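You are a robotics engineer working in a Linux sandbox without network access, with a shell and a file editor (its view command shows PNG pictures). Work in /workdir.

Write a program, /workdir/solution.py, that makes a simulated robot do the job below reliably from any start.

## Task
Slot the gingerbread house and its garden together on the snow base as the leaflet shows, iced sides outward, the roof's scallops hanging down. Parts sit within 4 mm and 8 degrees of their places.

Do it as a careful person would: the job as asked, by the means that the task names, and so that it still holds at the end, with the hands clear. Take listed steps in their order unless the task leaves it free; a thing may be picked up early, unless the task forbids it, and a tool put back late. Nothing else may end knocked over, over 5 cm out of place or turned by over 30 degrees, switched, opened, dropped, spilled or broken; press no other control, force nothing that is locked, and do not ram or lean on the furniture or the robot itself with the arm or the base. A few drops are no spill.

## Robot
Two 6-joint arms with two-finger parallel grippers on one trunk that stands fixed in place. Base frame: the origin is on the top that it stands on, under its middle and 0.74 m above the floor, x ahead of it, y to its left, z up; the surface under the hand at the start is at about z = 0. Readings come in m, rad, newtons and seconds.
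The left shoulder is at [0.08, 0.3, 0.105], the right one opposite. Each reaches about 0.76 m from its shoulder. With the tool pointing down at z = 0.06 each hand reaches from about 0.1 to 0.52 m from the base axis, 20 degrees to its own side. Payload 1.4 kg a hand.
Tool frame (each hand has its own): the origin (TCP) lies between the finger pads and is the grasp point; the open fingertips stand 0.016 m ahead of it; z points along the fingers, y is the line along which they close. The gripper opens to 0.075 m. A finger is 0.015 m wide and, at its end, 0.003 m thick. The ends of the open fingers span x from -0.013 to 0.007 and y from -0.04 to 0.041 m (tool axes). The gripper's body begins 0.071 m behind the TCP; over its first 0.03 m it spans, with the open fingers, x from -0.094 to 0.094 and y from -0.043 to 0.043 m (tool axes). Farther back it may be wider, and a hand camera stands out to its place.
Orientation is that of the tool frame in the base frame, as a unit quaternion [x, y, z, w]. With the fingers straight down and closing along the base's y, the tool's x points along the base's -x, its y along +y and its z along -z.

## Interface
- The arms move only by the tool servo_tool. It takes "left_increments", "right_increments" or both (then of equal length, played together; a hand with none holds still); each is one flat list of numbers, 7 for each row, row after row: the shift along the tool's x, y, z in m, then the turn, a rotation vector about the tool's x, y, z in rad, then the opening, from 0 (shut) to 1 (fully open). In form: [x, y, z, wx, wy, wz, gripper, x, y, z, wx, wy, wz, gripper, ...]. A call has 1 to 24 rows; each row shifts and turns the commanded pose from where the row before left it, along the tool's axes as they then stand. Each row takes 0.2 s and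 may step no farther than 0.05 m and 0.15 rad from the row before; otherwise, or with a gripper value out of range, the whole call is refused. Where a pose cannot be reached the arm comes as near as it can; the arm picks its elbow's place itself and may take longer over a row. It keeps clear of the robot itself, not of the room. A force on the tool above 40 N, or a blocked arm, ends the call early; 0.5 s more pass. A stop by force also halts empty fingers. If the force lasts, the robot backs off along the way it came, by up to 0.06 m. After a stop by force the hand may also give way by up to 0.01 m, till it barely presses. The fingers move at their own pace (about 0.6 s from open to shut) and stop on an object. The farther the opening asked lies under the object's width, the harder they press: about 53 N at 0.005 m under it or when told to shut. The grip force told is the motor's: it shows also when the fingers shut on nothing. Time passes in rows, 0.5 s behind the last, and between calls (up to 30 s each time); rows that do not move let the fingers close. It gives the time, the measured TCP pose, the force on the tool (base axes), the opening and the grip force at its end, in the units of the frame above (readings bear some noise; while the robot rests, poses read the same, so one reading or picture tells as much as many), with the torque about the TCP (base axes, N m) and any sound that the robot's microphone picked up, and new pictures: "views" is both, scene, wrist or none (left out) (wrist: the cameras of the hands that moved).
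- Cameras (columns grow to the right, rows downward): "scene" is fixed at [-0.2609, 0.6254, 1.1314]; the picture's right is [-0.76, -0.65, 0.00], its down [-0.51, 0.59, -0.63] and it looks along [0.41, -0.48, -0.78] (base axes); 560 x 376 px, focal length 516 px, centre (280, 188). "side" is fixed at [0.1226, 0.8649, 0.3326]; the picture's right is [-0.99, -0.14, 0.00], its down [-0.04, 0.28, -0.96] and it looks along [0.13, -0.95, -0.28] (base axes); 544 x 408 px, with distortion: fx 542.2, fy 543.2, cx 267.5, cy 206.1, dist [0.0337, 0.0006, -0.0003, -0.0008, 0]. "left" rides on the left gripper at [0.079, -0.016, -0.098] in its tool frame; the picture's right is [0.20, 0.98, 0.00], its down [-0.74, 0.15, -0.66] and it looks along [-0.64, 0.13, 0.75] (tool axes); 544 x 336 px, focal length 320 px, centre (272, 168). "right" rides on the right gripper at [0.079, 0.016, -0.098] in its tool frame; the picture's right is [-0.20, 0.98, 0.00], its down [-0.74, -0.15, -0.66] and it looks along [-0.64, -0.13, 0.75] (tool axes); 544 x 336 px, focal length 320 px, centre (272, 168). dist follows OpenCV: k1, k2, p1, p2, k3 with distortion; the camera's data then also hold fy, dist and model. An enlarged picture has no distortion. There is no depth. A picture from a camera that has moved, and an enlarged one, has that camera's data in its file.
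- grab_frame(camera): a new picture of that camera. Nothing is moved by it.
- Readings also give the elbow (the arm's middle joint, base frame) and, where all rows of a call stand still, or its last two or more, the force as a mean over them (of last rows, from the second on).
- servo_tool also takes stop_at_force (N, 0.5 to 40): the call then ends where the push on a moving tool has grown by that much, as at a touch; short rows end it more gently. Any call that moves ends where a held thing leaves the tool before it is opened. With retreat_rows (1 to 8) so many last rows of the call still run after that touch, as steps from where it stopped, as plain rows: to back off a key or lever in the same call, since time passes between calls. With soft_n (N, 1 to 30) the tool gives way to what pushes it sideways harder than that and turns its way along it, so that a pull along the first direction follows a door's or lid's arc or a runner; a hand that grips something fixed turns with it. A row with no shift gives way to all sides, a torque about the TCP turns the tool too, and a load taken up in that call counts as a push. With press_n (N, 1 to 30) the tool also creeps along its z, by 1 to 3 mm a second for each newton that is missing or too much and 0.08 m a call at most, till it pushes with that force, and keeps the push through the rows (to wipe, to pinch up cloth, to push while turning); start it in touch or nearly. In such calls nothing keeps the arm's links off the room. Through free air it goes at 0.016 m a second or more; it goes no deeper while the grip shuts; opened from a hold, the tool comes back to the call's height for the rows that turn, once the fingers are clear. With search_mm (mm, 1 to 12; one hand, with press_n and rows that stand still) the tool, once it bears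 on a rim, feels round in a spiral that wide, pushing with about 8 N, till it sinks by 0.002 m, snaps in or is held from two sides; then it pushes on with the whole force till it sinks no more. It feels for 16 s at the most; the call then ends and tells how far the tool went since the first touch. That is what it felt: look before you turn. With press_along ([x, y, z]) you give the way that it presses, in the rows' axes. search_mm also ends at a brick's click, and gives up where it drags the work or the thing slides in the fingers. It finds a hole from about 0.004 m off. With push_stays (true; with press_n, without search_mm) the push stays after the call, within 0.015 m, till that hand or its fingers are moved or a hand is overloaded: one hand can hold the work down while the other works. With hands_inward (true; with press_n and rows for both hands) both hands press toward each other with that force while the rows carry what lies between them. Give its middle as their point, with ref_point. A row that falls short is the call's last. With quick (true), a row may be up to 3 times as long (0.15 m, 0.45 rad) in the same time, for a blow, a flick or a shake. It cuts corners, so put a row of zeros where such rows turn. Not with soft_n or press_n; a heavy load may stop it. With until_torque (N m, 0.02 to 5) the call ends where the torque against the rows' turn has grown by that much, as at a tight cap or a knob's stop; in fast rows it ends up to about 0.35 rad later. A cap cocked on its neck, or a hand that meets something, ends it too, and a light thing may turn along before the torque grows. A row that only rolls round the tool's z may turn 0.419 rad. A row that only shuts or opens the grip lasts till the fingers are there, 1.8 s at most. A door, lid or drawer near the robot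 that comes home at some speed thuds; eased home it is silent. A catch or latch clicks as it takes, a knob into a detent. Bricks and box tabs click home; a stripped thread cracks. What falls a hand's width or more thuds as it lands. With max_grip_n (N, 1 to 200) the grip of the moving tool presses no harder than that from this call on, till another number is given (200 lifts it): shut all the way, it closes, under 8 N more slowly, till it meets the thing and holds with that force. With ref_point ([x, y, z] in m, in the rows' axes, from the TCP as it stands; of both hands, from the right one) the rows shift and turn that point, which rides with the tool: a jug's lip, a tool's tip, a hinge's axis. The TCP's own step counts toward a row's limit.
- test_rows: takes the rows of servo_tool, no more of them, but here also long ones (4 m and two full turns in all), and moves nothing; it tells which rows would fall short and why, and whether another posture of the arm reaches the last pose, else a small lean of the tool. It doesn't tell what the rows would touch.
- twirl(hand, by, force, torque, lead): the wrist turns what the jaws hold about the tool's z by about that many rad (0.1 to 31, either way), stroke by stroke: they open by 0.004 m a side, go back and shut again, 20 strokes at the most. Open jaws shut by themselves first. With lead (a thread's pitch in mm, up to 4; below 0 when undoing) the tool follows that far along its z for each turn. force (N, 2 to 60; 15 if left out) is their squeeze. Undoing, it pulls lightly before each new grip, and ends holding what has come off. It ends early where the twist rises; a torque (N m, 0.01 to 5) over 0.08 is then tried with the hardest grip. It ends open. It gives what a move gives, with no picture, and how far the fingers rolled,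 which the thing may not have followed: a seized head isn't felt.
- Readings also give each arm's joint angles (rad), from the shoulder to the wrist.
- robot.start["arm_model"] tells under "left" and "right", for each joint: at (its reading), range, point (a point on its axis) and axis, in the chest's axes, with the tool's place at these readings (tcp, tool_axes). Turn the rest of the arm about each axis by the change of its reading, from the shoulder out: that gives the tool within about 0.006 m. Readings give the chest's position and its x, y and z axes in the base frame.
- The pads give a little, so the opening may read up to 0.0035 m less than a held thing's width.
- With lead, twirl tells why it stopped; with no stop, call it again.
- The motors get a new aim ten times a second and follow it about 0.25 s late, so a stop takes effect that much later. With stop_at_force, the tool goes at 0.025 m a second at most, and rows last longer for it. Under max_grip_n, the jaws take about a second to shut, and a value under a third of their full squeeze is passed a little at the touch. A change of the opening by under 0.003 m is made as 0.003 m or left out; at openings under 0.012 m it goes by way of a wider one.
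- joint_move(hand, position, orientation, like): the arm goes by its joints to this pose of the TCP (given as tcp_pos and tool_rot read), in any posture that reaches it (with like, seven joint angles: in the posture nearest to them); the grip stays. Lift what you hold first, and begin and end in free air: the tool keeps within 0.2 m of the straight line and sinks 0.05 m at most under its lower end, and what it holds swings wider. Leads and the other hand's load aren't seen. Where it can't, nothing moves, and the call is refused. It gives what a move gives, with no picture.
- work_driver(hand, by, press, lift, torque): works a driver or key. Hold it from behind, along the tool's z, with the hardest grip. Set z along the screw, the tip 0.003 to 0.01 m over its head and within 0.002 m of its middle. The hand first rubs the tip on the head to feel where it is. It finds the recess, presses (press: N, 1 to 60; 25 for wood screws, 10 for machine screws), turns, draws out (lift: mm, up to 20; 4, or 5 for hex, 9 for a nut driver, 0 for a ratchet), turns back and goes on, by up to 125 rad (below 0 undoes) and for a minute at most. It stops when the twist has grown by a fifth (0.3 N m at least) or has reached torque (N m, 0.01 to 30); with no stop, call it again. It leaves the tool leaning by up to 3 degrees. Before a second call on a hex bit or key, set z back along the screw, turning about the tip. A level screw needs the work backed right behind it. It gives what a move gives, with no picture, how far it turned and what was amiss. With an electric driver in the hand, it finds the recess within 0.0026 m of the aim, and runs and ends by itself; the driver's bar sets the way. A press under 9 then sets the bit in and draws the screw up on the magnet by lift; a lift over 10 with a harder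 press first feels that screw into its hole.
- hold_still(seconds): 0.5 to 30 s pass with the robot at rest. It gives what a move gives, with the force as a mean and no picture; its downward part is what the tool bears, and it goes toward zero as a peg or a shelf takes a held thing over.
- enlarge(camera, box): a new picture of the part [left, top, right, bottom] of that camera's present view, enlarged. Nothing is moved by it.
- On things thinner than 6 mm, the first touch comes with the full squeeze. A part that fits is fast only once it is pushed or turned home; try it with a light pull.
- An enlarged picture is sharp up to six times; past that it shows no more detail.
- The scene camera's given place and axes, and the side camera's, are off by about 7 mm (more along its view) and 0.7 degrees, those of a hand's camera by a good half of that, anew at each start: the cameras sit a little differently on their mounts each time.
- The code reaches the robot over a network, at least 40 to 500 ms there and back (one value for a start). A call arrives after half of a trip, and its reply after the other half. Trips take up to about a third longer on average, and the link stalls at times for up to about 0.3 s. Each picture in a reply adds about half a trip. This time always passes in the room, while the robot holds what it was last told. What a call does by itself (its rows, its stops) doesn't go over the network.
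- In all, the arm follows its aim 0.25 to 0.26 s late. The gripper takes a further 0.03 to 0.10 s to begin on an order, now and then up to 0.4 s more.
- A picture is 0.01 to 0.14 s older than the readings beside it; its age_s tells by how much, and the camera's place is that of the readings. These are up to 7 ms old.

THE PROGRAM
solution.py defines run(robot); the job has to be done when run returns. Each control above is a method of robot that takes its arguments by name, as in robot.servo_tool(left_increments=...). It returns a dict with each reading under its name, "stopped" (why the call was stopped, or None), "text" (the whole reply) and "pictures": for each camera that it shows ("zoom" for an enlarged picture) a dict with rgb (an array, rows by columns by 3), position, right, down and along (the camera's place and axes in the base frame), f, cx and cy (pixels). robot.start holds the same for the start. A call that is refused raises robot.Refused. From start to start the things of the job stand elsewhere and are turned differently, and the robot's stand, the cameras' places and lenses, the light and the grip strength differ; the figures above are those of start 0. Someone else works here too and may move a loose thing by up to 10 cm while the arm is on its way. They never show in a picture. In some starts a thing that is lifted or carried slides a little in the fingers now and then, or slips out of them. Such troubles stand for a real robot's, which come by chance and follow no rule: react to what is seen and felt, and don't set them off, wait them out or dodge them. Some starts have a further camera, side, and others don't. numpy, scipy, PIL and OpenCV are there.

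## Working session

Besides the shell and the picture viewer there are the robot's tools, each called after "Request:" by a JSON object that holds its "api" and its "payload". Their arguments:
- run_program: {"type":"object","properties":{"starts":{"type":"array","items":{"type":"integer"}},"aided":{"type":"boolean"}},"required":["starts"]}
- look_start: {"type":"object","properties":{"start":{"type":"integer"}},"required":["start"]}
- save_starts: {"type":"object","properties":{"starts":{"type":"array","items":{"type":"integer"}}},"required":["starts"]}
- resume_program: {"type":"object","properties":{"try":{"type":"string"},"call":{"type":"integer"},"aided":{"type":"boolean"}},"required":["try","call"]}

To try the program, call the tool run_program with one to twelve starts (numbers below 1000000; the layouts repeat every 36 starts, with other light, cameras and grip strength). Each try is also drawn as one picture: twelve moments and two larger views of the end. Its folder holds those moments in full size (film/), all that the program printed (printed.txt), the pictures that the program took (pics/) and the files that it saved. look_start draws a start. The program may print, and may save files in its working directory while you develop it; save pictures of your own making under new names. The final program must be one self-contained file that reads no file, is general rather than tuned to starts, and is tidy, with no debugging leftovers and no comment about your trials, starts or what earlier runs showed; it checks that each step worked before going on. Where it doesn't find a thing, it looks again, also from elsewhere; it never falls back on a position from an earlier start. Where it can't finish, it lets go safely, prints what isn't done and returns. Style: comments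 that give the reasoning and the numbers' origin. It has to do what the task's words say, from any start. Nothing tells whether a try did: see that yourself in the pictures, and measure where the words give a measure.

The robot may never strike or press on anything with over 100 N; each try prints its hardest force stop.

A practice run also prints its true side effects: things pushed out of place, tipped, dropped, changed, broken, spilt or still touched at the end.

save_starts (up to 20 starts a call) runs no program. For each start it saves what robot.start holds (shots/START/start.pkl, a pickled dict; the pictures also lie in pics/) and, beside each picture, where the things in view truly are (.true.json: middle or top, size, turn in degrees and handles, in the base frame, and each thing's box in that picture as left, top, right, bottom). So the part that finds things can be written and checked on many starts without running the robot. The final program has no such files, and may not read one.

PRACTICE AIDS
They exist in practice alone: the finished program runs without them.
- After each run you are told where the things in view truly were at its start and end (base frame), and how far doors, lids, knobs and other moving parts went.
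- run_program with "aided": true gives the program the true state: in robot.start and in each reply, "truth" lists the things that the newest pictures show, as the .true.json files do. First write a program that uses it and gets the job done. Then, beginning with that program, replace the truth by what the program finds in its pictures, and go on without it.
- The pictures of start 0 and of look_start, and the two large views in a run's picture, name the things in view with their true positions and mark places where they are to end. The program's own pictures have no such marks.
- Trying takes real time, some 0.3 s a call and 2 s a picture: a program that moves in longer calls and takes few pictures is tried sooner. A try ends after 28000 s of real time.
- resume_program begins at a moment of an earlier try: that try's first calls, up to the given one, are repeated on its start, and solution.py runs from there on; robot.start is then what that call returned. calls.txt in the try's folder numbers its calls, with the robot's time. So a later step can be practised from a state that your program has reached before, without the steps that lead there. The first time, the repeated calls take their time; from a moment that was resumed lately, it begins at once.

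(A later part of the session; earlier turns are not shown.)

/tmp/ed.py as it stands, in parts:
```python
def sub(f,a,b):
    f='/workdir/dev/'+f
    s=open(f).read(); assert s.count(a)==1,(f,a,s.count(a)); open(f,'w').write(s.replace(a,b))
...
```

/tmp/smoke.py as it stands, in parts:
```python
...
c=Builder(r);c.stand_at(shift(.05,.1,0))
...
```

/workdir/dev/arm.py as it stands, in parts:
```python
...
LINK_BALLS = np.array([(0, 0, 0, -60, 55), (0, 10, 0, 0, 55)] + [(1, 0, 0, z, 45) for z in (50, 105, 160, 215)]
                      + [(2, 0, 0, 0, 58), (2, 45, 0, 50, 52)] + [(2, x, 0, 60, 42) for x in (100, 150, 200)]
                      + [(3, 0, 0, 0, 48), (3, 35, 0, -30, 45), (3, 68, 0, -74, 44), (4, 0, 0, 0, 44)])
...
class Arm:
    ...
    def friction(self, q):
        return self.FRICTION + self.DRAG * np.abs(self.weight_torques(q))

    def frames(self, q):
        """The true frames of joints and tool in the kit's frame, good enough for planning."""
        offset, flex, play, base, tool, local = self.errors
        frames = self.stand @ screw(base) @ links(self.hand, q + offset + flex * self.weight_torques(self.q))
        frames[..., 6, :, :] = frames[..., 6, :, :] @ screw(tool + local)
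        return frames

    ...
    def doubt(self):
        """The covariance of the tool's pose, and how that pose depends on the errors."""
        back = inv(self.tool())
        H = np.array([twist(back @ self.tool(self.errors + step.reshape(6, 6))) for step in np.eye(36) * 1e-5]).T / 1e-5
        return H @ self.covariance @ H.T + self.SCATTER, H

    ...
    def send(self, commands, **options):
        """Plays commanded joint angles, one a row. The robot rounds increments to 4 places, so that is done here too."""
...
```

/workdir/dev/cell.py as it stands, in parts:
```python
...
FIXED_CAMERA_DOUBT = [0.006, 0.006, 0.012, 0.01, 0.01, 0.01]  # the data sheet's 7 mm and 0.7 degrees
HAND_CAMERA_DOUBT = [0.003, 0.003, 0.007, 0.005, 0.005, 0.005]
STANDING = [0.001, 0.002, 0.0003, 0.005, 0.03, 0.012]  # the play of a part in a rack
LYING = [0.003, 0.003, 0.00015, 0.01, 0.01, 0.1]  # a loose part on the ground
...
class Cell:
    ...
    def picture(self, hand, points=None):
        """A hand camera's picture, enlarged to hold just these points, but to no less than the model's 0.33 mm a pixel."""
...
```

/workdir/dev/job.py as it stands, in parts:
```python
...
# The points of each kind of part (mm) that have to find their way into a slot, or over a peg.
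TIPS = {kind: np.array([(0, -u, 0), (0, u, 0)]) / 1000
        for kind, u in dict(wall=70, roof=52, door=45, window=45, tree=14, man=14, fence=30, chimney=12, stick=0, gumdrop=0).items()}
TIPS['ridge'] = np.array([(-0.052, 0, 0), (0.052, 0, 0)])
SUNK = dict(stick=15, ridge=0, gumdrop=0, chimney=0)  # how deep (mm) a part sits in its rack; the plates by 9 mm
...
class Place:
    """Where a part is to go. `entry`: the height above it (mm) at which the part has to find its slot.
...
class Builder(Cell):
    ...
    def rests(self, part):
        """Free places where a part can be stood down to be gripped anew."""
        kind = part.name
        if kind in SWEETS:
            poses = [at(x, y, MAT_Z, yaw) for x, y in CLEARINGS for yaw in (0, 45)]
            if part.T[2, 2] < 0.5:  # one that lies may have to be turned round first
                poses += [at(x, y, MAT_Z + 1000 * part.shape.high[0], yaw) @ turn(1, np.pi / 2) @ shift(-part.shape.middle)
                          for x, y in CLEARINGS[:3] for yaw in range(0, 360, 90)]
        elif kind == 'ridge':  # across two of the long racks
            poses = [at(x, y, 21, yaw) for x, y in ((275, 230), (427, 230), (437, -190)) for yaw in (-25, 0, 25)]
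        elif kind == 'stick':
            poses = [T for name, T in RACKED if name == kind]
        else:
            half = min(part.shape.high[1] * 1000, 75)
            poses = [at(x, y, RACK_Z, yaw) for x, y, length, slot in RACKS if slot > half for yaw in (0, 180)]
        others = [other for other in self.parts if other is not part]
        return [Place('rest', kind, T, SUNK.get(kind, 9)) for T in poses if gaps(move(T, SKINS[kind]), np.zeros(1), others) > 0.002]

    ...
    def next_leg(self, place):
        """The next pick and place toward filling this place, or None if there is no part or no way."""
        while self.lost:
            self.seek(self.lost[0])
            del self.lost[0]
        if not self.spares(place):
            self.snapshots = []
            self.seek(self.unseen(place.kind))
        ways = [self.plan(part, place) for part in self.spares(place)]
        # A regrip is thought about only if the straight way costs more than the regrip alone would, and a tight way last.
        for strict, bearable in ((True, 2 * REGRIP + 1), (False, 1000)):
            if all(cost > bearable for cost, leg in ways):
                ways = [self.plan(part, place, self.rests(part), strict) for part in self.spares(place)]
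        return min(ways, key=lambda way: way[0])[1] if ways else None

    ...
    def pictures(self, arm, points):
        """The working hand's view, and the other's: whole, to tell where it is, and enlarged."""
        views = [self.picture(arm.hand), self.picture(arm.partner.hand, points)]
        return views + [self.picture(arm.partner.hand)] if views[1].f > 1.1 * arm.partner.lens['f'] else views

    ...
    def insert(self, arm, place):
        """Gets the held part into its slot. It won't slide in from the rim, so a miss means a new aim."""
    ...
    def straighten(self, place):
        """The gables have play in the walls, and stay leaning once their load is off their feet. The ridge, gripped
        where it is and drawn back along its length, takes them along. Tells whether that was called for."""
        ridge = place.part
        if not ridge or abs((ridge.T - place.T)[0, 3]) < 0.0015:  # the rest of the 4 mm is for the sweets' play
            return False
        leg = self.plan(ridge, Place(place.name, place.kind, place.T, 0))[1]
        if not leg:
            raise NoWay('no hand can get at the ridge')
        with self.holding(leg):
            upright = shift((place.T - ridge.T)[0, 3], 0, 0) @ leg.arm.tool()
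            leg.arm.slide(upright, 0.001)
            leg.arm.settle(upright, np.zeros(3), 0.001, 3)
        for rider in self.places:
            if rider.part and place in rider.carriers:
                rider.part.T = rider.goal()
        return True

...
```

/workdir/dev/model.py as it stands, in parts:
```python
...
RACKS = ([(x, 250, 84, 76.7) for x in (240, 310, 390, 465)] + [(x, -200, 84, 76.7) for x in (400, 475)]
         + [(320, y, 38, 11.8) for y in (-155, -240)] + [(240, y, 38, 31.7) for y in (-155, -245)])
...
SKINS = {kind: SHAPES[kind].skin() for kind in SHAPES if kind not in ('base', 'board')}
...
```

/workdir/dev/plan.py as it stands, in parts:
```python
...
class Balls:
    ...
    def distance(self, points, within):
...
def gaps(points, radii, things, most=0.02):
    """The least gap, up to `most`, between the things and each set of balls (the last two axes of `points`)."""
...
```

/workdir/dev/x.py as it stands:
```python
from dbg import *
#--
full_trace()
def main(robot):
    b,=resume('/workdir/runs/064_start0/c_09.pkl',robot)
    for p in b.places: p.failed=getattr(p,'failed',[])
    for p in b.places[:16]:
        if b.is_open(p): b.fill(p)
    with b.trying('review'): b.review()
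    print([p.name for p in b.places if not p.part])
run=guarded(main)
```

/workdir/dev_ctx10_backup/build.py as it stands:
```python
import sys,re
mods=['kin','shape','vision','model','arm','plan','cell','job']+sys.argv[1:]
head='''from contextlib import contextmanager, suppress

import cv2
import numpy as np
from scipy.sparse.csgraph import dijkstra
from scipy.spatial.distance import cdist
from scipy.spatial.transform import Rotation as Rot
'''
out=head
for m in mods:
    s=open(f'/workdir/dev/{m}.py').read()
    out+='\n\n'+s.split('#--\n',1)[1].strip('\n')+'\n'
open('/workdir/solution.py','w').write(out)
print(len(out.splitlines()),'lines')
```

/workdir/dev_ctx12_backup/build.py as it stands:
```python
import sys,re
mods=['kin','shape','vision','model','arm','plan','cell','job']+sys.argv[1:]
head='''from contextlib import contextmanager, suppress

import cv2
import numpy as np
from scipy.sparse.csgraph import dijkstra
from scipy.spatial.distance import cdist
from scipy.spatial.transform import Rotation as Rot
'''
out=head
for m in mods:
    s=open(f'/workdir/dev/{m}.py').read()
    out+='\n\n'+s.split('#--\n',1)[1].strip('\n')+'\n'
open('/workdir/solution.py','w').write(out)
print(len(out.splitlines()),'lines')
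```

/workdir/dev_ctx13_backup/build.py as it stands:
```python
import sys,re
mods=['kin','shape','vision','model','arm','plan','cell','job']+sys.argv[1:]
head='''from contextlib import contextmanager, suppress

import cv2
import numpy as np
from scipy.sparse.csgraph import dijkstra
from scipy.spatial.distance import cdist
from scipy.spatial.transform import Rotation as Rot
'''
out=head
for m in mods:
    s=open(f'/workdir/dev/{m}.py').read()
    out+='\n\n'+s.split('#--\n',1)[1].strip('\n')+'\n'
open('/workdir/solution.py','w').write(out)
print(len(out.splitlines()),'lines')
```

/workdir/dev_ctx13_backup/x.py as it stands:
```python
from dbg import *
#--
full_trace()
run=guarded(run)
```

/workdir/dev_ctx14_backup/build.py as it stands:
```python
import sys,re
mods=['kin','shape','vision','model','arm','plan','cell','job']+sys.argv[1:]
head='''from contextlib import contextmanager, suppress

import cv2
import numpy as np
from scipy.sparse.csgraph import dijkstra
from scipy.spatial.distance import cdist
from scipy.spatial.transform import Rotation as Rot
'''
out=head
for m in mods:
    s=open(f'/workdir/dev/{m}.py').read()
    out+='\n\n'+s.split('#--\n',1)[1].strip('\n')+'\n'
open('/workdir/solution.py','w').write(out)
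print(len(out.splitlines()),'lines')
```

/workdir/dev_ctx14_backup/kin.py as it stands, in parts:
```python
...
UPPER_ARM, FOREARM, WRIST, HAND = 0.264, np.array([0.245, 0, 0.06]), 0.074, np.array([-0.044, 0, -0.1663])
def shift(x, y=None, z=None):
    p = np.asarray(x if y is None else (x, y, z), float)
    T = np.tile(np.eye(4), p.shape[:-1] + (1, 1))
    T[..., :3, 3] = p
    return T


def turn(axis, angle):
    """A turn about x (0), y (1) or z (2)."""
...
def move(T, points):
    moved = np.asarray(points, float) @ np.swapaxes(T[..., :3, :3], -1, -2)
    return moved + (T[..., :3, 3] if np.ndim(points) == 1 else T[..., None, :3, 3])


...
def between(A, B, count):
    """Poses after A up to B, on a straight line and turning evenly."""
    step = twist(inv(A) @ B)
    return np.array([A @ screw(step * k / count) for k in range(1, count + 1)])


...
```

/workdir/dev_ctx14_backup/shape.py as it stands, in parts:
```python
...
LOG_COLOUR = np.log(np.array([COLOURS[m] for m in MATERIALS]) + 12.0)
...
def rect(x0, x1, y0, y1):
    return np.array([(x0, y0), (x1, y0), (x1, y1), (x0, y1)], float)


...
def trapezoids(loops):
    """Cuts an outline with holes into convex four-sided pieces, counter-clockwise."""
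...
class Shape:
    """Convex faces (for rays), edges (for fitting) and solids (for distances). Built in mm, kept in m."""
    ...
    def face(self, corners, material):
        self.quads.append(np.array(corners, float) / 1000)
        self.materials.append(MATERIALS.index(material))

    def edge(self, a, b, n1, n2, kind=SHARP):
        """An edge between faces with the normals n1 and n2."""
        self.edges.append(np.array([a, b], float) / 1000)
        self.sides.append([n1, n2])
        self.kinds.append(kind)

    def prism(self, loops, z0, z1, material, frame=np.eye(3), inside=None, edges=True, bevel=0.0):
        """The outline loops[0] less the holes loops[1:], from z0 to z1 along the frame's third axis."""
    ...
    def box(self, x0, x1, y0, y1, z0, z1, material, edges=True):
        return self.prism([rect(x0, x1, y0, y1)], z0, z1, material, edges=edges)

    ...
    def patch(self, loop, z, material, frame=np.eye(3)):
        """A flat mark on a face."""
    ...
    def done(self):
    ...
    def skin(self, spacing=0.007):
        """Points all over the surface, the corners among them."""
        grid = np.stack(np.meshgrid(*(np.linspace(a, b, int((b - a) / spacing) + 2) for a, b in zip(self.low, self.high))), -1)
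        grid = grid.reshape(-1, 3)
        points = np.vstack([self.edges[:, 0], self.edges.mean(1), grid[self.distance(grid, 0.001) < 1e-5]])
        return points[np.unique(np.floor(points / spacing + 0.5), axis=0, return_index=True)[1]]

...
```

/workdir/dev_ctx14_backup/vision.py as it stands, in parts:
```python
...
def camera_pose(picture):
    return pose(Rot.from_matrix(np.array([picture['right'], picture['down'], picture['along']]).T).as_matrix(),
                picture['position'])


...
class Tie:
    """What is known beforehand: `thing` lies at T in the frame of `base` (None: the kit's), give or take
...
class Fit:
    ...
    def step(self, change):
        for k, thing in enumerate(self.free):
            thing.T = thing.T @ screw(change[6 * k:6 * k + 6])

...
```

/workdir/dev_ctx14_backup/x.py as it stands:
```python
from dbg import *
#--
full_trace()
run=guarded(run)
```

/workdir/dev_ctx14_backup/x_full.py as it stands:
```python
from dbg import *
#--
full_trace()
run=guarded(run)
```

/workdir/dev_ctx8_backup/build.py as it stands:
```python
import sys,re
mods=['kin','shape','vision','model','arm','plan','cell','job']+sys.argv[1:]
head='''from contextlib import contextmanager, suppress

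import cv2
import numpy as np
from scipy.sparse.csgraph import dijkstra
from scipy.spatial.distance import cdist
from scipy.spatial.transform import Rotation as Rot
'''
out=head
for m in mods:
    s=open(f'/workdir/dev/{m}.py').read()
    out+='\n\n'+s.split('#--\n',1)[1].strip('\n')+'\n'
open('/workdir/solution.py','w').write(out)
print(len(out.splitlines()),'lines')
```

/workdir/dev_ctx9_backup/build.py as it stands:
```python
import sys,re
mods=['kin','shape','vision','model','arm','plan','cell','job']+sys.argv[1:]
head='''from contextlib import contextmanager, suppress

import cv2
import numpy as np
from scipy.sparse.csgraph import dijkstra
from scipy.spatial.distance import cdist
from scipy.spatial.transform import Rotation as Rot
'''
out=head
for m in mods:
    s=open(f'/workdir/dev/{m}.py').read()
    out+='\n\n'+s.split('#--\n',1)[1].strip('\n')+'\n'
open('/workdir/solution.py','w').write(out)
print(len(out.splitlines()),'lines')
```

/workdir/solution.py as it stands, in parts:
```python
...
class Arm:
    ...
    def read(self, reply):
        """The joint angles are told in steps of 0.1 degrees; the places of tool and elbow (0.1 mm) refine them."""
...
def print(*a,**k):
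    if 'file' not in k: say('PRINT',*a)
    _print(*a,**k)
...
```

```bash
cd /workdir/dev; sed -n 1,60p kin.py; cat shape.py
```

```text
import cv2
import numpy as np
from scipy.spatial.transform import Rotation as Rot
#--
# ---------------------------------------------------------------------------------------------------------------
# Poses (4 x 4 matrices, also in stacks) and the arm's kinematics. The link lengths are those of arm_model.
# ---------------------------------------------------------------------------------------------------------------
SIDE = {'left': 1, 'right': -1}
DOWN = np.diag([-1.0, 1.0, -1.0, 1.0])  # the tool pointing down and closing along y
LOW = np.array([-2.583, -1.536, 0.035, -1.536, 0.035, -2.059])
HIGH = np.array([3.019, 2.059, 3.054, 1.536, 3.107, 2.059])
UPPER_ARM, FOREARM, WRIST, HAND = 0.264, np.array([0.245, 0, 0.06]), 0.074, np.array([-0.044, 0, -0.1663])


def shift(x, y=None, z=None):
    p = np.asarray(x if y is None else (x, y, z), float)
    T = np.tile(np.eye(4), p.shape[:-1] + (1, 1))
    T[..., :3, 3] = p
    return T


def turn(axis, angle):
    """A turn about x (0), y (1) or z (2)."""
    T = np.tile(np.eye(4), np.shape(angle) + (1, 1))
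    i, j = (axis + 1) % 3, (axis + 2) % 3
    T[..., i, i] = T[..., j, j] = np.cos(angle)
    T[..., j, i] = np.sin(angle)
    T[..., i, j] = -T[..., j, i]
    return T


def pose(R, p=(0, 0, 0)):
    T = shift(p)
    T[:3, :3] = R
    return T


def inv(T):
    out = np.array(T)
    out[..., :3, :3] = np.swapaxes(T[..., :3, :3], -1, -2)
    out[..., :3, 3:] = -out[..., :3, :3] @ T[..., :3, 3:]
    return out


def move(T, points):
    moved = np.asarray(points, float) @ np.swapaxes(T[..., :3, :3], -1, -2)
    return moved + (T[..., :3, 3] if np.ndim(points) == 1 else T[..., None, :3, 3])


def screw(v):
    """The pose for a shift v[:3] and a rotation vector v[3:]."""
    return pose(cv2.Rodrigues(np.array(v[3:], float))[0], v[:3])


def twist(T):
    return np.concatenate([T[:3, 3], Rot.from_matrix(T[:3, :3]).as_rotvec()])


def adjoint(T):
    R = T[:3, :3]
from kin import *
#--
# Colours (sRGB, as seen in good light) by which the two sides of an edge are told apart.
COLOURS = dict(ginger=(165, 88, 45), icing=(240, 228, 215), snow=(245, 232, 220), rim=(165, 185, 200), dot=(135, 85, 75),
               wood=(215, 165, 105), mat=(130, 150, 175), table=(180, 160, 145), red=(170, 52, 50), cocoa=(105, 57, 39),
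               green=(85, 140, 45), hollow=(90, 82, 74), finger=(62, 54, 52), unknown=(0, 0, 0))
MATERIALS = list(COLOURS)
LOG_COLOUR = np.log(np.array([COLOURS[m] for m in MATERIALS]) + 12.0)
UNKNOWN = MATERIALS.index('unknown')
SHARP, OUTLINE, INNER = range(3)  # an edge shows while either of its two faces is in sight, just one, or both


def rect(x0, x1, y0, y1):
    return np.array([(x0, y0), (x1, y0), (x1, y1), (x0, y1)], float)


def circle(x, y, r, n=12, a0=0.0, a1=None):
    a = a0 + np.arange(n) * 2 * np.pi / n if a1 is None else np.linspace(a0, a1, n)
    return np.c_[x + r * np.cos(a), y + r * np.sin(a)]


def mirrored(half):
    """An outline from its right half, which runs from the foot to the top."""
    half = np.array(half, float)
    return np.vstack([half, [(-x, y) for x, y in half[::-1] if x > 0]])


def area(loop):
    return 0.5 * np.sum(loop[:, 0] * np.roll(loop[:, 1], -1) - loop[:, 1] * np.roll(loop[:, 0], -1))


def normals(loop):
    side = np.roll(loop, -1, 0) - loop
    return side[:, ::-1] * (1, -1) / np.linalg.norm(side, axis=1)[:, None]


def inset(loop, distance):
    after = normals(loop)
    before = np.roll(after, 1, 0)
    return loop - distance * (before + after) / (1 + (before * after).sum(1))[:, None]


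def outside(loop, points):
    """The distance of points from an outline; below zero inside it."""
    side = np.roll(loop, -1, 0) - loop
    x, y = points[:, :1] - loop[:, 0], points[:, 1:] - loop[:, 1]
    share = np.clip((x * side[:, 0] + y * side[:, 1]) / (side ** 2).sum(1), 0, 1)
    crossings = ((y < 0) != (y < side[:, 1])) & ((x * side[:, 1] < y * side[:, 0]) == (side[:, 1] > 0))
    return np.hypot(x - share * side[:, 0], y - share * side[:, 1]).min(1) * (1 - 2 * (crossings.sum(1) % 2))


def trapezoids(loops):
    """Cuts an outline with holes into convex four-sided pieces, counter-clockwise."""
    a = np.vstack(loops)
    b = np.vstack([np.roll(loop, -1, 0) for loop in loops])
    levels = np.unique(np.round(a[:, 1], 6))
    spans = {}
    for y0, y1 in zip(levels, levels[1:]):
        mid = (y0 + y1) / 2
        cut = np.nonzero((a[:, 1] < mid) != (b[:, 1] < mid))[0]
        cut = cut[np.argsort(a[cut, 0] + (mid - a[cut, 1]) / (b[cut, 1] - a[cut, 1]) * (b[cut, 0] - a[cut, 0]))]
        for pair in zip(cut[::2], cut[1::2]):
            runs = spans.setdefault(pair, [])
            if runs and runs[-1][1] == y0:
                runs[-1][1] = y1
            else:
                runs.append([y0, y1])

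    def at(k, y):
        return a[k, 0] + (y - a[k, 1]) / (b[k, 1] - a[k, 1]) * (b[k, 0] - a[k, 0]), y
    return [np.array([at(i, y0), at(j, y0), at(j, y1), at(i, y1)]) for (i, j), runs in spans.items() for y0, y1 in runs]


class Shape:
    """Convex faces (for rays), edges (for fitting) and solids (for distances). Built in mm, kept in m."""

    def __init__(self):
        self.quads, self.materials, self.edges, self.sides, self.kinds, self.solids = [], [], [], [], [], []

    def face(self, corners, material):
        self.quads.append(np.array(corners, float) / 1000)
        self.materials.append(MATERIALS.index(material))

    def edge(self, a, b, n1, n2, kind=SHARP):
        """An edge between faces with the normals n1 and n2."""
        self.edges.append(np.array([a, b], float) / 1000)
        self.sides.append([n1, n2])
        self.kinds.append(kind)

    def prism(self, loops, z0, z1, material, frame=np.eye(3), inside=None, edges=True, bevel=0.0):
        """The outline loops[0] less the holes loops[1:], from z0 to z1 along the frame's third axis."""
        loops = [np.array(loop, float) for loop in loops]
        loops = [loop if (area(loop) > 0) == (k == 0) else loop[::-1] for k, loop in enumerate(loops)]
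        self.solids.append((loops[0] / 1000, z0 / 1000, z1 / 1000, frame))

        def lift(points, z):
            return np.c_[points, np.full(len(points), z)] @ frame.T
        for piece in trapezoids([inset(loop, bevel) for loop in loops]):
            self.face(lift(piece, z1), material)
            self.face(lift(piece[::-1], z0), material)
        for k, loop in enumerate(loops):
            out, up = lift(normals(loop), 0), frame[:, 2]
            low, high = lift(loop, z0 + bevel), lift(loop, z1 - bevel)
            bottom, top = lift(inset(loop, bevel), z0), lift(inset(loop, bevel), z1)
            for i in range(len(loop)):
                j = (i + 1) % len(loop)
                for a, b in ((bottom, low), (low, high), (high, top)) if bevel else ((low, high),):
                    self.face([a[i], a[j], b[j], b[i]], inside if k and inside else material)
                if not edges:
                    continue
                self.edge(low[j], high[j], out[i], out[j], OUTLINE if out[i] @ out[j] > 0.8 else SHARP)
                for rim, cap, normal in ((low, bottom, -up), (high, top, up)):
                    self.edge((rim[i] + cap[i]) / 2, (rim[j] + cap[j]) / 2, normal, out[i], INNER if bevel else SHARP)
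                    if bevel:
                        self.edge(rim[i], rim[j], out[i], (normal + out[i]) / 2 ** 0.5, OUTLINE)
                        self.edge(cap[i], cap[j], normal, (normal + out[i]) / 2 ** 0.5, OUTLINE)
        return self

    def box(self, x0, x1, y0, y1, z0, z1, material, edges=True):
        return self.prism([rect(x0, x1, y0, y1)], z0, z1, material, edges=edges)

    def loft(self, rings, material, crease=0.6):
        """A body through counter-clockwise rings that go up along z. Faces whose normals' product is over `crease` blend."""
        n = len(rings[0])
        outs = [np.tile((0.0, 0.0, -1.0), (n, 1))]
        for low, high in zip(rings, rings[1:]):
            out = np.cross(np.roll(low + high, -1, 0) - low - high, high - low)
            outs.append(out / np.linalg.norm(out, axis=1)[:, None])
        outs.append(-outs[0])
        for k, ring in enumerate(rings):
            for i in range(n):
                j = (i + 1) % n
                if k or crease > -1:
                    self.edge(ring[i], ring[j], outs[k][i], outs[k + 1][i],
                              OUTLINE if outs[k][i] @ outs[k + 1][i] > crease else SHARP)
                if k:
                    self.face([rings[k - 1][i], rings[k - 1][j], ring[j], ring[i]], material)
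                    self.edge(rings[k - 1][j], ring[j], outs[k][i], outs[k][j], OUTLINE)
        for ring in (rings[0][::-1], rings[-1]):
            for i in range(0, n, 2):
                self.face([ring.mean(0), ring[i], ring[i + 1], ring[(i + 2) % n]], material)
        return self

    def lathe(self, profile, material, n=16):
        """A round body about z from (radius, z) pairs that go upward."""
        self.solids.append((circle(0, 0, max(r for r, z in profile) / 1000, 12), 0, profile[-1][1] / 1000, np.eye(3)))
        return self.loft([np.c_[circle(0, 0, r, n), np.full(n, z)] for r, z in profile], material)

    def patch(self, loop, z, material, frame=np.eye(3)):
        """A flat mark on a face."""
        corners = np.c_[loop, np.full(len(loop), z)] @ frame.T
        for piece in trapezoids([loop]):
            self.face(np.c_[piece, np.full(4, z)] @ frame.T, material)
        for a, b in zip(corners, np.roll(corners, -1, 0)):
            self.edge(a, b, frame[:, 2], frame[:, 2])
        return self

    def line(self, points, z, width, material, frame=np.eye(3), edges=True):
        """A piped or printed line on a face; it is fitted along its middle."""
        points = np.c_[points, np.full(len(points), z)] @ frame.T
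            side = np.cross(frame[:, 2], b - a)
            side *= width / 2 / np.linalg.norm(side)
            self.face([a - side, b - side, b + side, a + side], material)
            if edges:
                self.edge(a, b, frame[:, 2], frame[:, 2])
        return self

    def done(self):
        self.quads, self.materials = np.array(self.quads), np.array(self.materials)
        self.edges, self.sides = np.reshape(self.edges, (-1, 2, 3)), np.reshape(self.sides, (-1, 2, 3))
        self.kinds = np.array(self.kinds, int)
        out = np.cross(self.quads[:, 2] - self.quads[:, 0], self.quads[:, 3] - self.quads[:, 1])
        self.normals = out / np.maximum(np.linalg.norm(out, axis=1), 1e-15)[:, None]
        self.corners = np.unique(self.quads.reshape(-1, 3).round(5), axis=0)
        self.low, self.high = self.corners.min(0), self.corners.max(0)
        self.middle = (self.low + self.high) / 2
        return self

    def skin(self, spacing=0.007):
        """Points all over the surface, the corners among them."""
        grid = np.stack(np.meshgrid(*(np.linspace(a, b, int((b - a) / spacing) + 2) for a, b in zip(self.low, self.high))), -1)
        grid = grid.reshape(-1, 3)
        points = np.vstack([self.edges[:, 0], self.edges.mean(1), grid[self.distance(grid, 0.001) < 1e-5]])
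        return points[np.unique(np.floor(points / spacing + 0.5), axis=0, return_index=True)[1]]

    def spots(self, count):
        """Points spread by chance over the outer faces, with their normals and materials."""
        random, q = np.random.default_rng(0), self.quads
        size = np.linalg.norm(np.cross(q[:, 2] - q[:, 0], q[:, 3] - q[:, 1]), axis=1)
        faces = random.choice(len(q), 2 * count, p=size / size.sum())
        u, v = random.uniform(0.1, 0.9, (2, len(faces), 1))
        points = (q[faces, 0] * u + q[faces, 1] * (1 - u)) * v + (q[faces, 3] * u + q[faces, 2] * (1 - u)) * (1 - v)
        outer = (self.distance(points + 0.004 * self.normals[faces], 0.001) > 0).nonzero()[0][:count]
        return points[outer], self.normals[faces[outer]], self.materials[faces[outer]]

    def distance(self, points, within):
        """How far the points lie outside the solids; exact up to `within`, which may differ from point to point."""
        result = np.full(len(points), np.inf)
        for loop, z0, z1, frame in self.solids:
            p = points @ frame
            near = (np.maximum(np.r_[loop.min(0), z0] - p, p - np.r_[loop.max(0), z1]).max(1) < within).nonzero()[0]
            flat = np.maximum(outside(loop, p[near, :2]), 0)
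            result[near] = np.minimum(result[near], np.hypot(flat, np.maximum(np.maximum(z0 - p[near, 2], p[near, 2] - z1), 0)))
        return result
```

```bash
cd /workdir/dev; python3 build.py; python3 - <<'E'
import ast,re,collections
s=open('/workdir/solution.py').read();t=ast.parse(s)
defs=set();uses=collections.Counter()
for n in ast.walk(t):
    if isinstance(n,(ast.FunctionDef,ast.ClassDef)): defs.add(n.name)
    if isinstance(n,ast.Name):
        if isinstance(n.ctx,ast.Store): defs.add(n.id)
        else: uses[n.id]+=1
    if isinstance(n,ast.Attribute):
        if isinstance(n.ctx,ast.Store): defs.add(n.attr)
        else: uses[n.attr]+=1
print(sorted(d for d in defs if not uses[d]))
# unused args
for n in ast.walk(t):
    if isinstance(n,ast.FunctionDef):
        names={m.id for m in ast.walk(n) if isinstance(m,ast.Name) and isinstance(m.ctx,ast.Load)}
        un=[a.arg for a in n.args.args if a.arg not in names and a.arg!='self']
        st={m.id for m in ast.walk(n) if isinstance(m,ast.Name) and isinstance(m.ctx,ast.Store)}-names-{'_'}
        if un or st: print(n.name,un,st)
print(max(map(len,s.splitlines())),sum(len(l)>130 for l in s.splitlines()))
E
```

```text
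2173 lines
['_']
frames [] {'play'}
joints [] {'play'}
rests [] {'length'}
next_leg [] {'leg'}
147 17
```

```bash
cd /workdir/dev; grep -n "\.line(\|\.patch(" *.py | grep -v "^dbg\|^cal" | cut -c1-140; awk 'length>128{print FILENAME": "FNR": "$0}' kin.py shape.py vision.py model.py arm.py plan.py cell.py job.py
```

```text
model.py:19:        shape.line(np.array(points, float), 3.9, 2.0, colour, FRONT)
model.py:45:        shape.line(np.vstack([rim, rim[:1]]), SNOW_Z + 0.1, 1.5, 'rim')
model.py:47:        shape.patch(circle(236 + 21 * k, HOUSE_Y - 4 * (-1) ** k, 8, 16), SNOW_Z + 0.25, 'dot')
v.py:29:            x=int((a-ur[0])*ppm);cv2.line(g,(x,0),(x,im.shape[0]),(255,255,0),1)
v.py:31:            y=int((vr[1]-a)*ppm);cv2.line(g,(0,y),(im.shape[1],y),(255,255,0),1)
v.py:42:    for y in np.arange(np.ceil(y0/st)*st,y1,st): cv2.line(im,P(x0,y),P(x1,y),(225,225,225));cv2.putText(im,'%.3g'%y,(0,P(x0,y)[1]+4)
kin.py: 103:     q3 = np.arctan2(FOREARM[2], FOREARM[0]) + np.pi / 2 - q2 - np.arctan2(up - UPPER_ARM * np.cos(q2), out - UPPER_ARM * np.sin(q2))
vision.py: 26:             self.rgb = cv2.undistort(self.rgb, lens, np.array(picture['dist']), None, lens * [[1] * 3, [1, self.f / lens[1, 1], 1], [1] * 3])
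vision.py: 68:             colours.append(LOG_COLOUR[shape.materials] + np.log(0.6 + 0.4 * np.sqrt(np.maximum(up, 0)) + 0.15 * np.minimum(up, 0))[:, None])
vision.py: 175:             shown = np.choose(shape.kinds, [facing.max(1) > np.where(flat, 0.25, 0.01), facing.prod(1) < 0, facing.min(1) > 0.2])
vision.py: 369:         self.misfit = np.min([self.distance(self.seen, np.roll(self.expected, (i, j), (0, 1))) for i in (-1, 1) for j in (-1, 1)], 0)
vision.py: 376:         return (brighter / np.where(brighter > 0, 0.45, 0.7)) ** 2 + (off.real / (0.13 + 0.12 * np.abs(hue))) ** 2 + (off.imag / 0.06) ** 2
model.py: 85:     chimney=Shape().prism([rect(-9.9, 9.9, -9.9, 9.9)], 0, 30.3, 'cocoa').prism([rect(-9.9, 9.9, -9.9, 9.9)], 30.3, 36, 'icing', bevel=0.9).done(),
model.py: 117: FINGER = np.array([(-54, -78, 6.5, 3.2, 25.3), (-45, -61.4, 6.5, 2.9, 21.1), (-30, -45, 6.6, 1.8, 14.5), (-16, -32.1, 6.8, 0.8, 8.2),
arm.py: 154:         return np.concatenate([arm, move(frames[..., 6, :, :], gripper[:, :3])], -2), np.r_[LINK_BALLS[:, 4] / 1000, gripper[:, 3]]
arm.py: 172:             for T in between(self.command, target, int(max(np.linalg.norm(step[:3]) / 0.048, np.linalg.norm(step[3:]) / 0.145)) + 1):
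arm.py: 234:             self.send([self.q + (error - self.errors[2] * (way - self.play) + way * (self.friction(self.q) + extra)) * np.abs(way)])
arm.py: 243:         A, b = (np.concatenate([x[..., :2].reshape(*x.shape[:-2], -1), 5 * x[..., 2].mean(-1)[..., None]], -1) for x in (J, miss))
arm.py: 276:             self.hear(self.robot.joint_move(hand=self.hand, position=here[:3, 3].tolist(), like=np.insert(self.q, 2, 0).tolist(),
plan.py: 112:         self.symmetries = turn(2, np.arange(0, 2 * np.pi - 0.01, 2 * np.pi / dict(stick=24, gumdrop=24, chimney=4, ridge=2).get(kind, 1)))
plan.py: 137:         poses = np.concatenate([shift(np.array(p) / 1000) @ axis @ rolls @ shift(0, 0, -ahead / 1000) for p, axis, _, ahead, _ in pinches])
cell.py: 80:             ties = [Tie(self.stand, None, self.stand.T, [0.012, 0.012, 0.0005, 0.0005, 0.0005, 0.035], self.stand.T @ shift(middle))]
cell.py: 81:             ties += [Tie(cameras[name], self.stand, camera_pose(picture), FIXED_CAMERA_DOUBT) for name, picture in pictures.items()]
cell.py: 115:         ties = [*ties, *(Tie(arm.body, None, arm.body.T, arm.doubt()[0] + (arm is touching) * 16 * arm.SCATTER) for arm in arms)]
job.py: 8:         for kind, u in dict(wall=70, roof=52, door=45, window=45, tree=14, man=14, fence=30, chimney=12, stick=0, gumdrop=0).items()}
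job.py: 20:          for kind, pivot, tilt, first in (('gumdrop', 0.01, 0.75, 0), ('chimney', 0.018, 0.75, 0), ('stick', 0, 0.3, np.pi / 4))}
job.py: 69:     ridge = Place('ridge', 'ridge', at(HOUSE_X, HOUSE_Y, top), 11.7, [((52, 0, 10), gables[0]), ((-52, 0, 10), gables[1])], roofs)
job.py: 127:         return [Place('rest', kind, T, SUNK.get(kind, 9)) for T in poses if gaps(move(T, SKINS[kind]), np.zeros(1), others) > 0.002]
job.py: 155:         parts = [part for part in self.parts if part.name == place.kind and all(part is not other.part for other in self.places)]
job.py: 295:         points = [move(shift(0, 0, height) @ goal, skin[skin[:, 2] < top]) for height, top in ((place.entry + 0.004, 0.001), (place.rise, 0.03))]
```

```bash
cd /workdir/dev; python3 - <<'E'
import sys; sys.path.insert(0,'/tmp')
from ed import *
sub('kin.py',"""    q3 = np.arctan2(FOREARM[2], FOREARM[0]) + np.pi / 2 - q2 - np.arctan2(up - UPPER_ARM * np.cos(q2), out - UPPER_ARM * np.sin(q2))
""","""    slope = np.arctan2(up - UPPER_ARM * np.cos(q2), out - UPPER_ARM * np.sin(q2))  # from the elbow to the wrist
    q3 = np.arctan2(FOREARM[2], FOREARM[0]) + np.pi / 2 - q2 - slope
""")
sub('vision.py',"""            self.rgb = cv2.undistort(self.rgb, lens, np.array(picture['dist']), None, lens * [[1] * 3, [1, self.f / lens[1, 1], 1], [1] * 3])
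""","""            plain = np.array([[self.f, 0, self.c[0]], [0, self.f, self.c[1]], [0, 0, 1]])
            self.rgb = cv2.undistort(self.rgb, lens, np.array(picture['dist']), None, plain)
""")
sub('vision.py',"""            colours.append(LOG_COLOUR[shape.materials] + np.log(0.6 + 0.4 * np.sqrt(np.maximum(up, 0)) + 0.15 * np.minimum(up, 0))[:, None])
""","""            light = 0.6 + 0.4 * np.sqrt(np.maximum(up, 0)) + 0.15 * np.minimum(up, 0)
            colours.append(LOG_COLOUR[shape.materials] + np.log(light)[:, None])
""")
sub('vision.py',"""            shown = np.choose(shape.kinds, [facing.max(1) > np.where(flat, 0.25, 0.01), facing.prod(1) < 0, facing.min(1) > 0.2])
""","""            shown = np.choose(shape.kinds, [facing.max(1) > np.where(flat, 0.25, 0.01), facing.prod(1) < 0,
                                            facing.min(1) > 0.2])
""")
sub('vision.py',"""        self.misfit = np.min([self.distance(self.seen, np.roll(self.expected, (i, j), (0, 1))) for i in (-1, 1) for j in (-1, 1)], 0)
""","""        self.misfit = np.min([self.distance(self.seen, np.roll(self.expected, (i, j), (0, 1)))
                              for i in (-1, 1) for j in (-1, 1)], 0)
""")
sub('vision.py',"""        return (brighter / np.where(brighter > 0, 0.45, 0.7)) ** 2 + (off.real / (0.13 + 0.12 * np.abs(hue))) ** 2 + (off.imag / 0.06) ** 2
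""","""        return ((brighter / np.where(brighter > 0, 0.45, 0.7)) ** 2 + (off.real / (0.13 + 0.12 * np.abs(hue))) ** 2
                + (off.imag / 0.06) ** 2)
""")
sub('model.py',"""    chimney=Shape().prism([rect(-9.9, 9.9, -9.9, 9.9)], 0, 30.3, 'cocoa').prism([rect(-9.9, 9.9, -9.9, 9.9)], 30.3, 36, 'icing', bevel=0.9).done(),
""","""    chimney=Shape().box(-9.9, 9.9, -9.9, 9.9, 0, 30.3, 'cocoa')
                   .prism([rect(-9.9, 9.9, -9.9, 9.9)], 30.3, 36, 'icing', bevel=0.9).done(),
""")
sub('model.py',"""(-30, -45, 6.6, 1.8, 14.5), (-16, -32.1, 6.8, 0.8, 8.2),
                   (-4, -21, 6.6, 0, 5.6), (6, -11.9, 6.8, -0.3, 3.7), (14, -4, 6.6, -0.3, 2.3), (16, -3.5, 5.3, 0.3, 1.9)])""",
"""(-30, -45, 6.6, 1.8, 14.5),
                   (-16, -32.1, 6.8, 0.8, 8.2), (-4, -21, 6.6, 0, 5.6), (6, -11.9, 6.8, -0.3, 3.7),
                   (14, -4, 6.6, -0.3, 2.3), (16, -3.5, 5.3, 0.3, 1.9)])""")
sub('arm.py',"""        return np.concatenate([arm, move(frames[..., 6, :, :], gripper[:, :3])], -2), np.r_[LINK_BALLS[:, 4] / 1000, gripper[:, 3]]
""","""        middles = np.concatenate([arm, move(frames[..., 6, :, :], gripper[:, :3])], -2)
        return middles, np.r_[LINK_BALLS[:, 4] / 1000, gripper[:, 3]]
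""")
sub('arm.py',"""            for T in between(self.command, target, int(max(np.linalg.norm(step[:3]) / 0.048, np.linalg.norm(step[3:]) / 0.145)) + 1):
""","""            count = int(max(np.linalg.norm(step[:3]) / 0.048, np.linalg.norm(step[3:]) / 0.145)) + 1  # within a row's limits
            for T in between(self.command, target, count):
""")
sub('arm.py',"""            self.send([self.q + (error - self.errors[2] * (way - self.play) + way * (self.friction(self.q) + extra)) * np.abs(way)])
""","""            nudge = error - self.errors[2] * (way - self.play) + way * (self.friction(self.q) + extra)
            self.send([self.q + nudge * np.abs(way)])
""")
sub('arm.py',"""        A, b = (np.concatenate([x[..., :2].reshape(*x.shape[:-2], -1), 5 * x[..., 2].mean(-1)[..., None]], -1) for x in (J, miss))
""","""        A, b = (np.concatenate([x[..., :2].reshape(*x.shape[:-2], -1), 5 * x[..., 2].mean(-1)[..., None]], -1)
                for x in (J, miss))
""")
sub('arm.py',"""position=here[:3, 3].tolist(), like=np.insert(self.q, 2, 0).tolist(),
                                            orientation=Rot.from_matrix(here[:3, :3]).as_quat().tolist()))""","""position=here[:3, 3].tolist(),
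                                            orientation=Rot.from_matrix(here[:3, :3]).as_quat().tolist(),
                                            like=np.insert(self.q, 2, 0).tolist()))""")
sub('plan.py',"""        self.symmetries = turn(2, np.arange(0, 2 * np.pi - 0.01, 2 * np.pi / dict(stick=24, gumdrop=24, chimney=4, ridge=2).get(kind, 1)))
""","""        folds = dict(stick=24, gumdrop=24, chimney=4, ridge=2).get(kind, 1)
        self.symmetries = turn(2, 2 * np.pi * np.arange(folds) / folds)
""")
sub('plan.py',"""@ shift(0, 0, -ahead / 1000) for p, axis, _, ahead, _ in pinches])""","""@ shift(0, 0, -ahead / 1000)
                                for p, axis, _, ahead, _ in pinches])""")
sub('cell.py',"""            ties = [Tie(self.stand, None, self.stand.T, [0.012, 0.012, 0.0005, 0.0005, 0.0005, 0.035], self.stand.T @ shift(middle))]
            ties += [Tie(cameras[name], self.stand, camera_pose(picture), FIXED_CAMERA_DOUBT) for name, picture in pictures.items()]
""","""            ties = [Tie(self.stand, None, self.stand.T, STAND_DOUBT, self.stand.T @ shift(middle))]
            ties += [Tie(cameras[name], self.stand, camera_pose(pictures[name]), FIXED_CAMERA_DOUBT) for name in pictures]
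""")
sub('cell.py',"""STANDING = [""","""STAND_DOUBT = [0.012, 0.012, 0.0005, 0.0005, 0.0005, 0.035]  # what the grid in Cell.locate leaves open
STANDING = [""")
sub('cell.py',"""        ties = [*ties, *(Tie(arm.body, None, arm.body.T, arm.doubt()[0] + (arm is touching) * 16 * arm.SCATTER) for arm in arms)]
""","""        ties = [*ties, *(Tie(arm.body, None, arm.body.T, arm.doubt()[0] + (arm is touching) * 16 * arm.SCATTER)
                         for arm in arms)]
""")
sub('job.py',"""TIPS = {kind: np.array([(0, -u, 0), (0, u, 0)]) / 1000
        for kind, u in dict(wall=70, roof=52, door=45, window=45, tree=14, man=14, fence=30, chimney=12, stick=0, gumdrop=0).items()}""",
"""TIPS = {kind: np.array([(0, -u, 0), (0, u, 0)]) / 1000 for kind, u in
        dict(wall=70, roof=52, door=45, window=45, tree=14, man=14, fence=30, chimney=12, stick=0, gumdrop=0).items()}""")
sub('job.py',"""(('gumdrop', 0.01, 0.75, 0), ('chimney', 0.018, 0.75, 0), ('stick', 0, 0.3, np.pi / 4))}""","""(('gumdrop', 0.01, 0.75, 0), ('chimney', 0.018, 0.75, 0),
                                          ('stick', 0, 0.3, np.pi / 4))}""")
sub('job.py',"""top), 11.7, [((52, 0, 10)""","""top), 11.7,
                  [((52, 0, 10)""")
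sub('job.py',"""        return [Place('rest', kind, T, SUNK.get(kind, 9)) for T in poses if gaps(move(T, SKINS[kind]), np.zeros(1), others) > 0.002]
""","""        return [Place('rest', kind, T, SUNK.get(kind, 9))
                for T in poses if gaps(move(T, SKINS[kind]), np.zeros(1), others) > 0.002]
""")
sub('job.py',"""        parts = [part for part in self.parts if part.name == place.kind and all(part is not other.part for other in self.places)]
""","""        placed = [other.part for other in self.places]
        parts = [part for part in self.parts if part.name == place.kind and part not in placed]
""")
sub('job.py',"""skin[skin[:, 2] < top]) for height, top in""","""skin[skin[:, 2] < top])
                  for height, top in""")
sub('job.py',"for x, y, length, slot in RACKS if slot > half","for x, y, _, slot in RACKS if slot > half")
sub('job.py',"if all(cost > bearable for cost, leg in ways):","if all(cost > bearable for cost, _ in ways):")
sub('job.py',"""        if not ridge or abs((ridge.T - place.T)[0, 3]) < 0.0015:  # the rest of the 4 mm is for the sweets' play
""","""        # The rest of the task's 4 mm is left for the error of the fit and for the sweets' play in their rings.
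        if not ridge or abs((ridge.T - place.T)[0, 3]) < 0.0015:
""")
sub('arm.py',"""        offset, flex, play, base, tool, local = self.errors
        frames =""","""        offset, flex, _, base, tool, local = self.errors
        frames =""")
sub('arm.py',"""        offset, flex, play, base, tool, local = self.errors
        q = inv""","""        offset, flex, _, base, tool, local = self.errors
        q = inv""")
sub('shape.py',"""    def patch(self, loop, z, material, frame=np.eye(3)):
        \"\"\"A flat mark on a face.\"\"\"
        corners = np.c_[loop, np.full(len(loop), z)] @ frame.T
        for piece in trapezoids([loop]):
            self.face(np.c_[piece, np.full(4, z)] @ frame.T, material)
        for a, b in zip(corners, np.roll(corners, -1, 0)):
            self.edge(a, b, frame[:, 2], frame[:, 2])
""","""    def patch(self, loop, z, material):
        \"\"\"A flat mark on a level face.\"\"\"
        corners = np.c_[loop, np.full(len(loop), z)]
        for piece in trapezoids([loop]):
            self.face(np.c_[piece, np.full(4, z)], material)
        for a, b in zip(corners, np.roll(corners, -1, 0)):
            self.edge(a, b, (0, 0, 1), (0, 0, 1))
""")
sub('shape.py',"frame=np.eye(3), edges=True):\n        \"\"\"A piped","frame=np.eye(3)):\n        \"\"\"A piped")
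sub('shape.py',"""            if edges:
                self.edge(a, b, frame[:, 2], frame[:, 2])
""","""            self.edge(a, b, frame[:, 2], frame[:, 2])
""")
sub('shape.py',"""#--
# Colours""","""#--
# ---------------------------------------------------------------------------------------------------------------
# Shapes: what a thing looks like and how much room it takes.
# ---------------------------------------------------------------------------------------------------------------
# Colours""")
sub('build.py',"head='''from contextlib",'''head=\'\'\'"""Slots the gingerbread house and its garden together on the snow base.

The slots leave under 1 mm of play, while the arms' readings are off by several mm and degrees. So all that counts is
measured in pictures: a model of the kit is fitted to their edges, which tells where the hand, the part in it and the
slot truly are. One hand carries a part while the other hand's camera watches it from the side.

For each place of the leaflet, in its order, the program plans a grasp (standing the part down to grip it anew if no
grasp suits both ends), checks that the part is still there, grips it gently, aims, lowers it in short stages and looks
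at where it has come to rest. A part that is gone is searched for, and a step that fails is planned again another way.
At the end it looks over the whole work, mends what it can and prints what is not done.
"""
from contextlib''')
E
python3 build.py; head -24 ../solution.py; timeout 500 python3 /tmp/smoke.py 2>&1 | tail -5; grep -h SEATJUMP ../runs/06[14]*/log.txt | sed -E 's/ +/ /g' | cut -c1-90 | awk '{print}' | wc -l
```

```text
2209 lines
"""Slots the gingerbread house and its garden together on the snow base.

The slots leave under 1 mm of play, while the arms' readings are off by several mm and degrees. So all that counts is
measured in pictures: a model of the kit is fitted to their edges, which tells where the hand, the part in it and the
slot truly are. One hand carries a part while the other hand's camera watches it from the side.

For each place of the leaflet, in its order, the program plans a grasp (standing the part down to grip it anew if no
grasp suits both ends), checks that the part is still there, grips it gently, aims, lowers it in short stages and looks
at where it has come to rest. A part that is gone is searched for, and a step that fails is planned again another way.
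At the end it looks over the whole work, mends what it can and prints what is not done.
"""
from contextlib import contextmanager, suppress

import cv2
import numpy as np
from scipy.sparse.csgraph import dijkstra
from scipy.spatial.distance import cdist
from scipy.spatial.transform import Rotation as Rot


# ---------------------------------------------------------------------------------------------------------------
# Poses (4 x 4 matrices, also in stacks) and the arm's kinematics. The link lengths are those of arm_model.
# ---------------------------------------------------------------------------------------------------------------
SIDE = {'left': 1, 'right': -1}
    ~~~~~~~~~^^^
  File "/workdir/dev/arm.py", line 294, in clamp
    self.send([self.q] * 10, max_grip_n=force)
    ~~~~~~~~~^^^^^^^^^^^^^^^^^^^^^^^^^^^^^^^^^
TypeError: send() got an unexpected keyword argument 'max_grip_n'
6
```

```bash
cd /workdir; for d in runs/06[14]*; do awk -v d=$(basename $d) '/=====/{p=$4" "$5} /SEATJUMP/{print d,p,$0}' $d/log.txt; done | sed -E 's/ +/ /g; s/SEATJUMP//' | cut -c1-110 | head -50
```

```text
061_start18 left stick [744 1721]  123 [-3.3 0. -3. -0.1 30.9 -0. ] share 0.61
061_start3 right stick [898 2068]  146 [-2.9 -0.5 -0.1 2.8 28.5 0.4] share 0.62
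064_start15 right roof [509 1051]  78 [-1.2 0.2 -2.7 -1.6 -0.4 1.6] share 0.86
064_start15 left fence [1060 2240]  158 [ 2.2 1. -1.9 -18.2 70.5 -2.6] share 0.77
064_start15 left fence [1067 2253]  159 [ -1.7 -0.7 0.4 10.2 -74.2 -1. ] share 0.74
064_start19 left stick [795 1875]  131 [ 1.8 0.1 -1.8 -0.2 -7.3 -0.1] share 0.62
```

```bash
cd /workdir/dev; sed -i 's/^Arm.pinch=pinch/Arm.pinch=pinch;Arm.clamp=lambda s,f:pinch(s,.01,0)/' /tmp/smoke.py; timeout 550 python3 /tmp/smoke.py 2>&1 | tail -5; cp x_full.py x.py; python3 build.py dbg x
```

```text
[]
2370 lines
```

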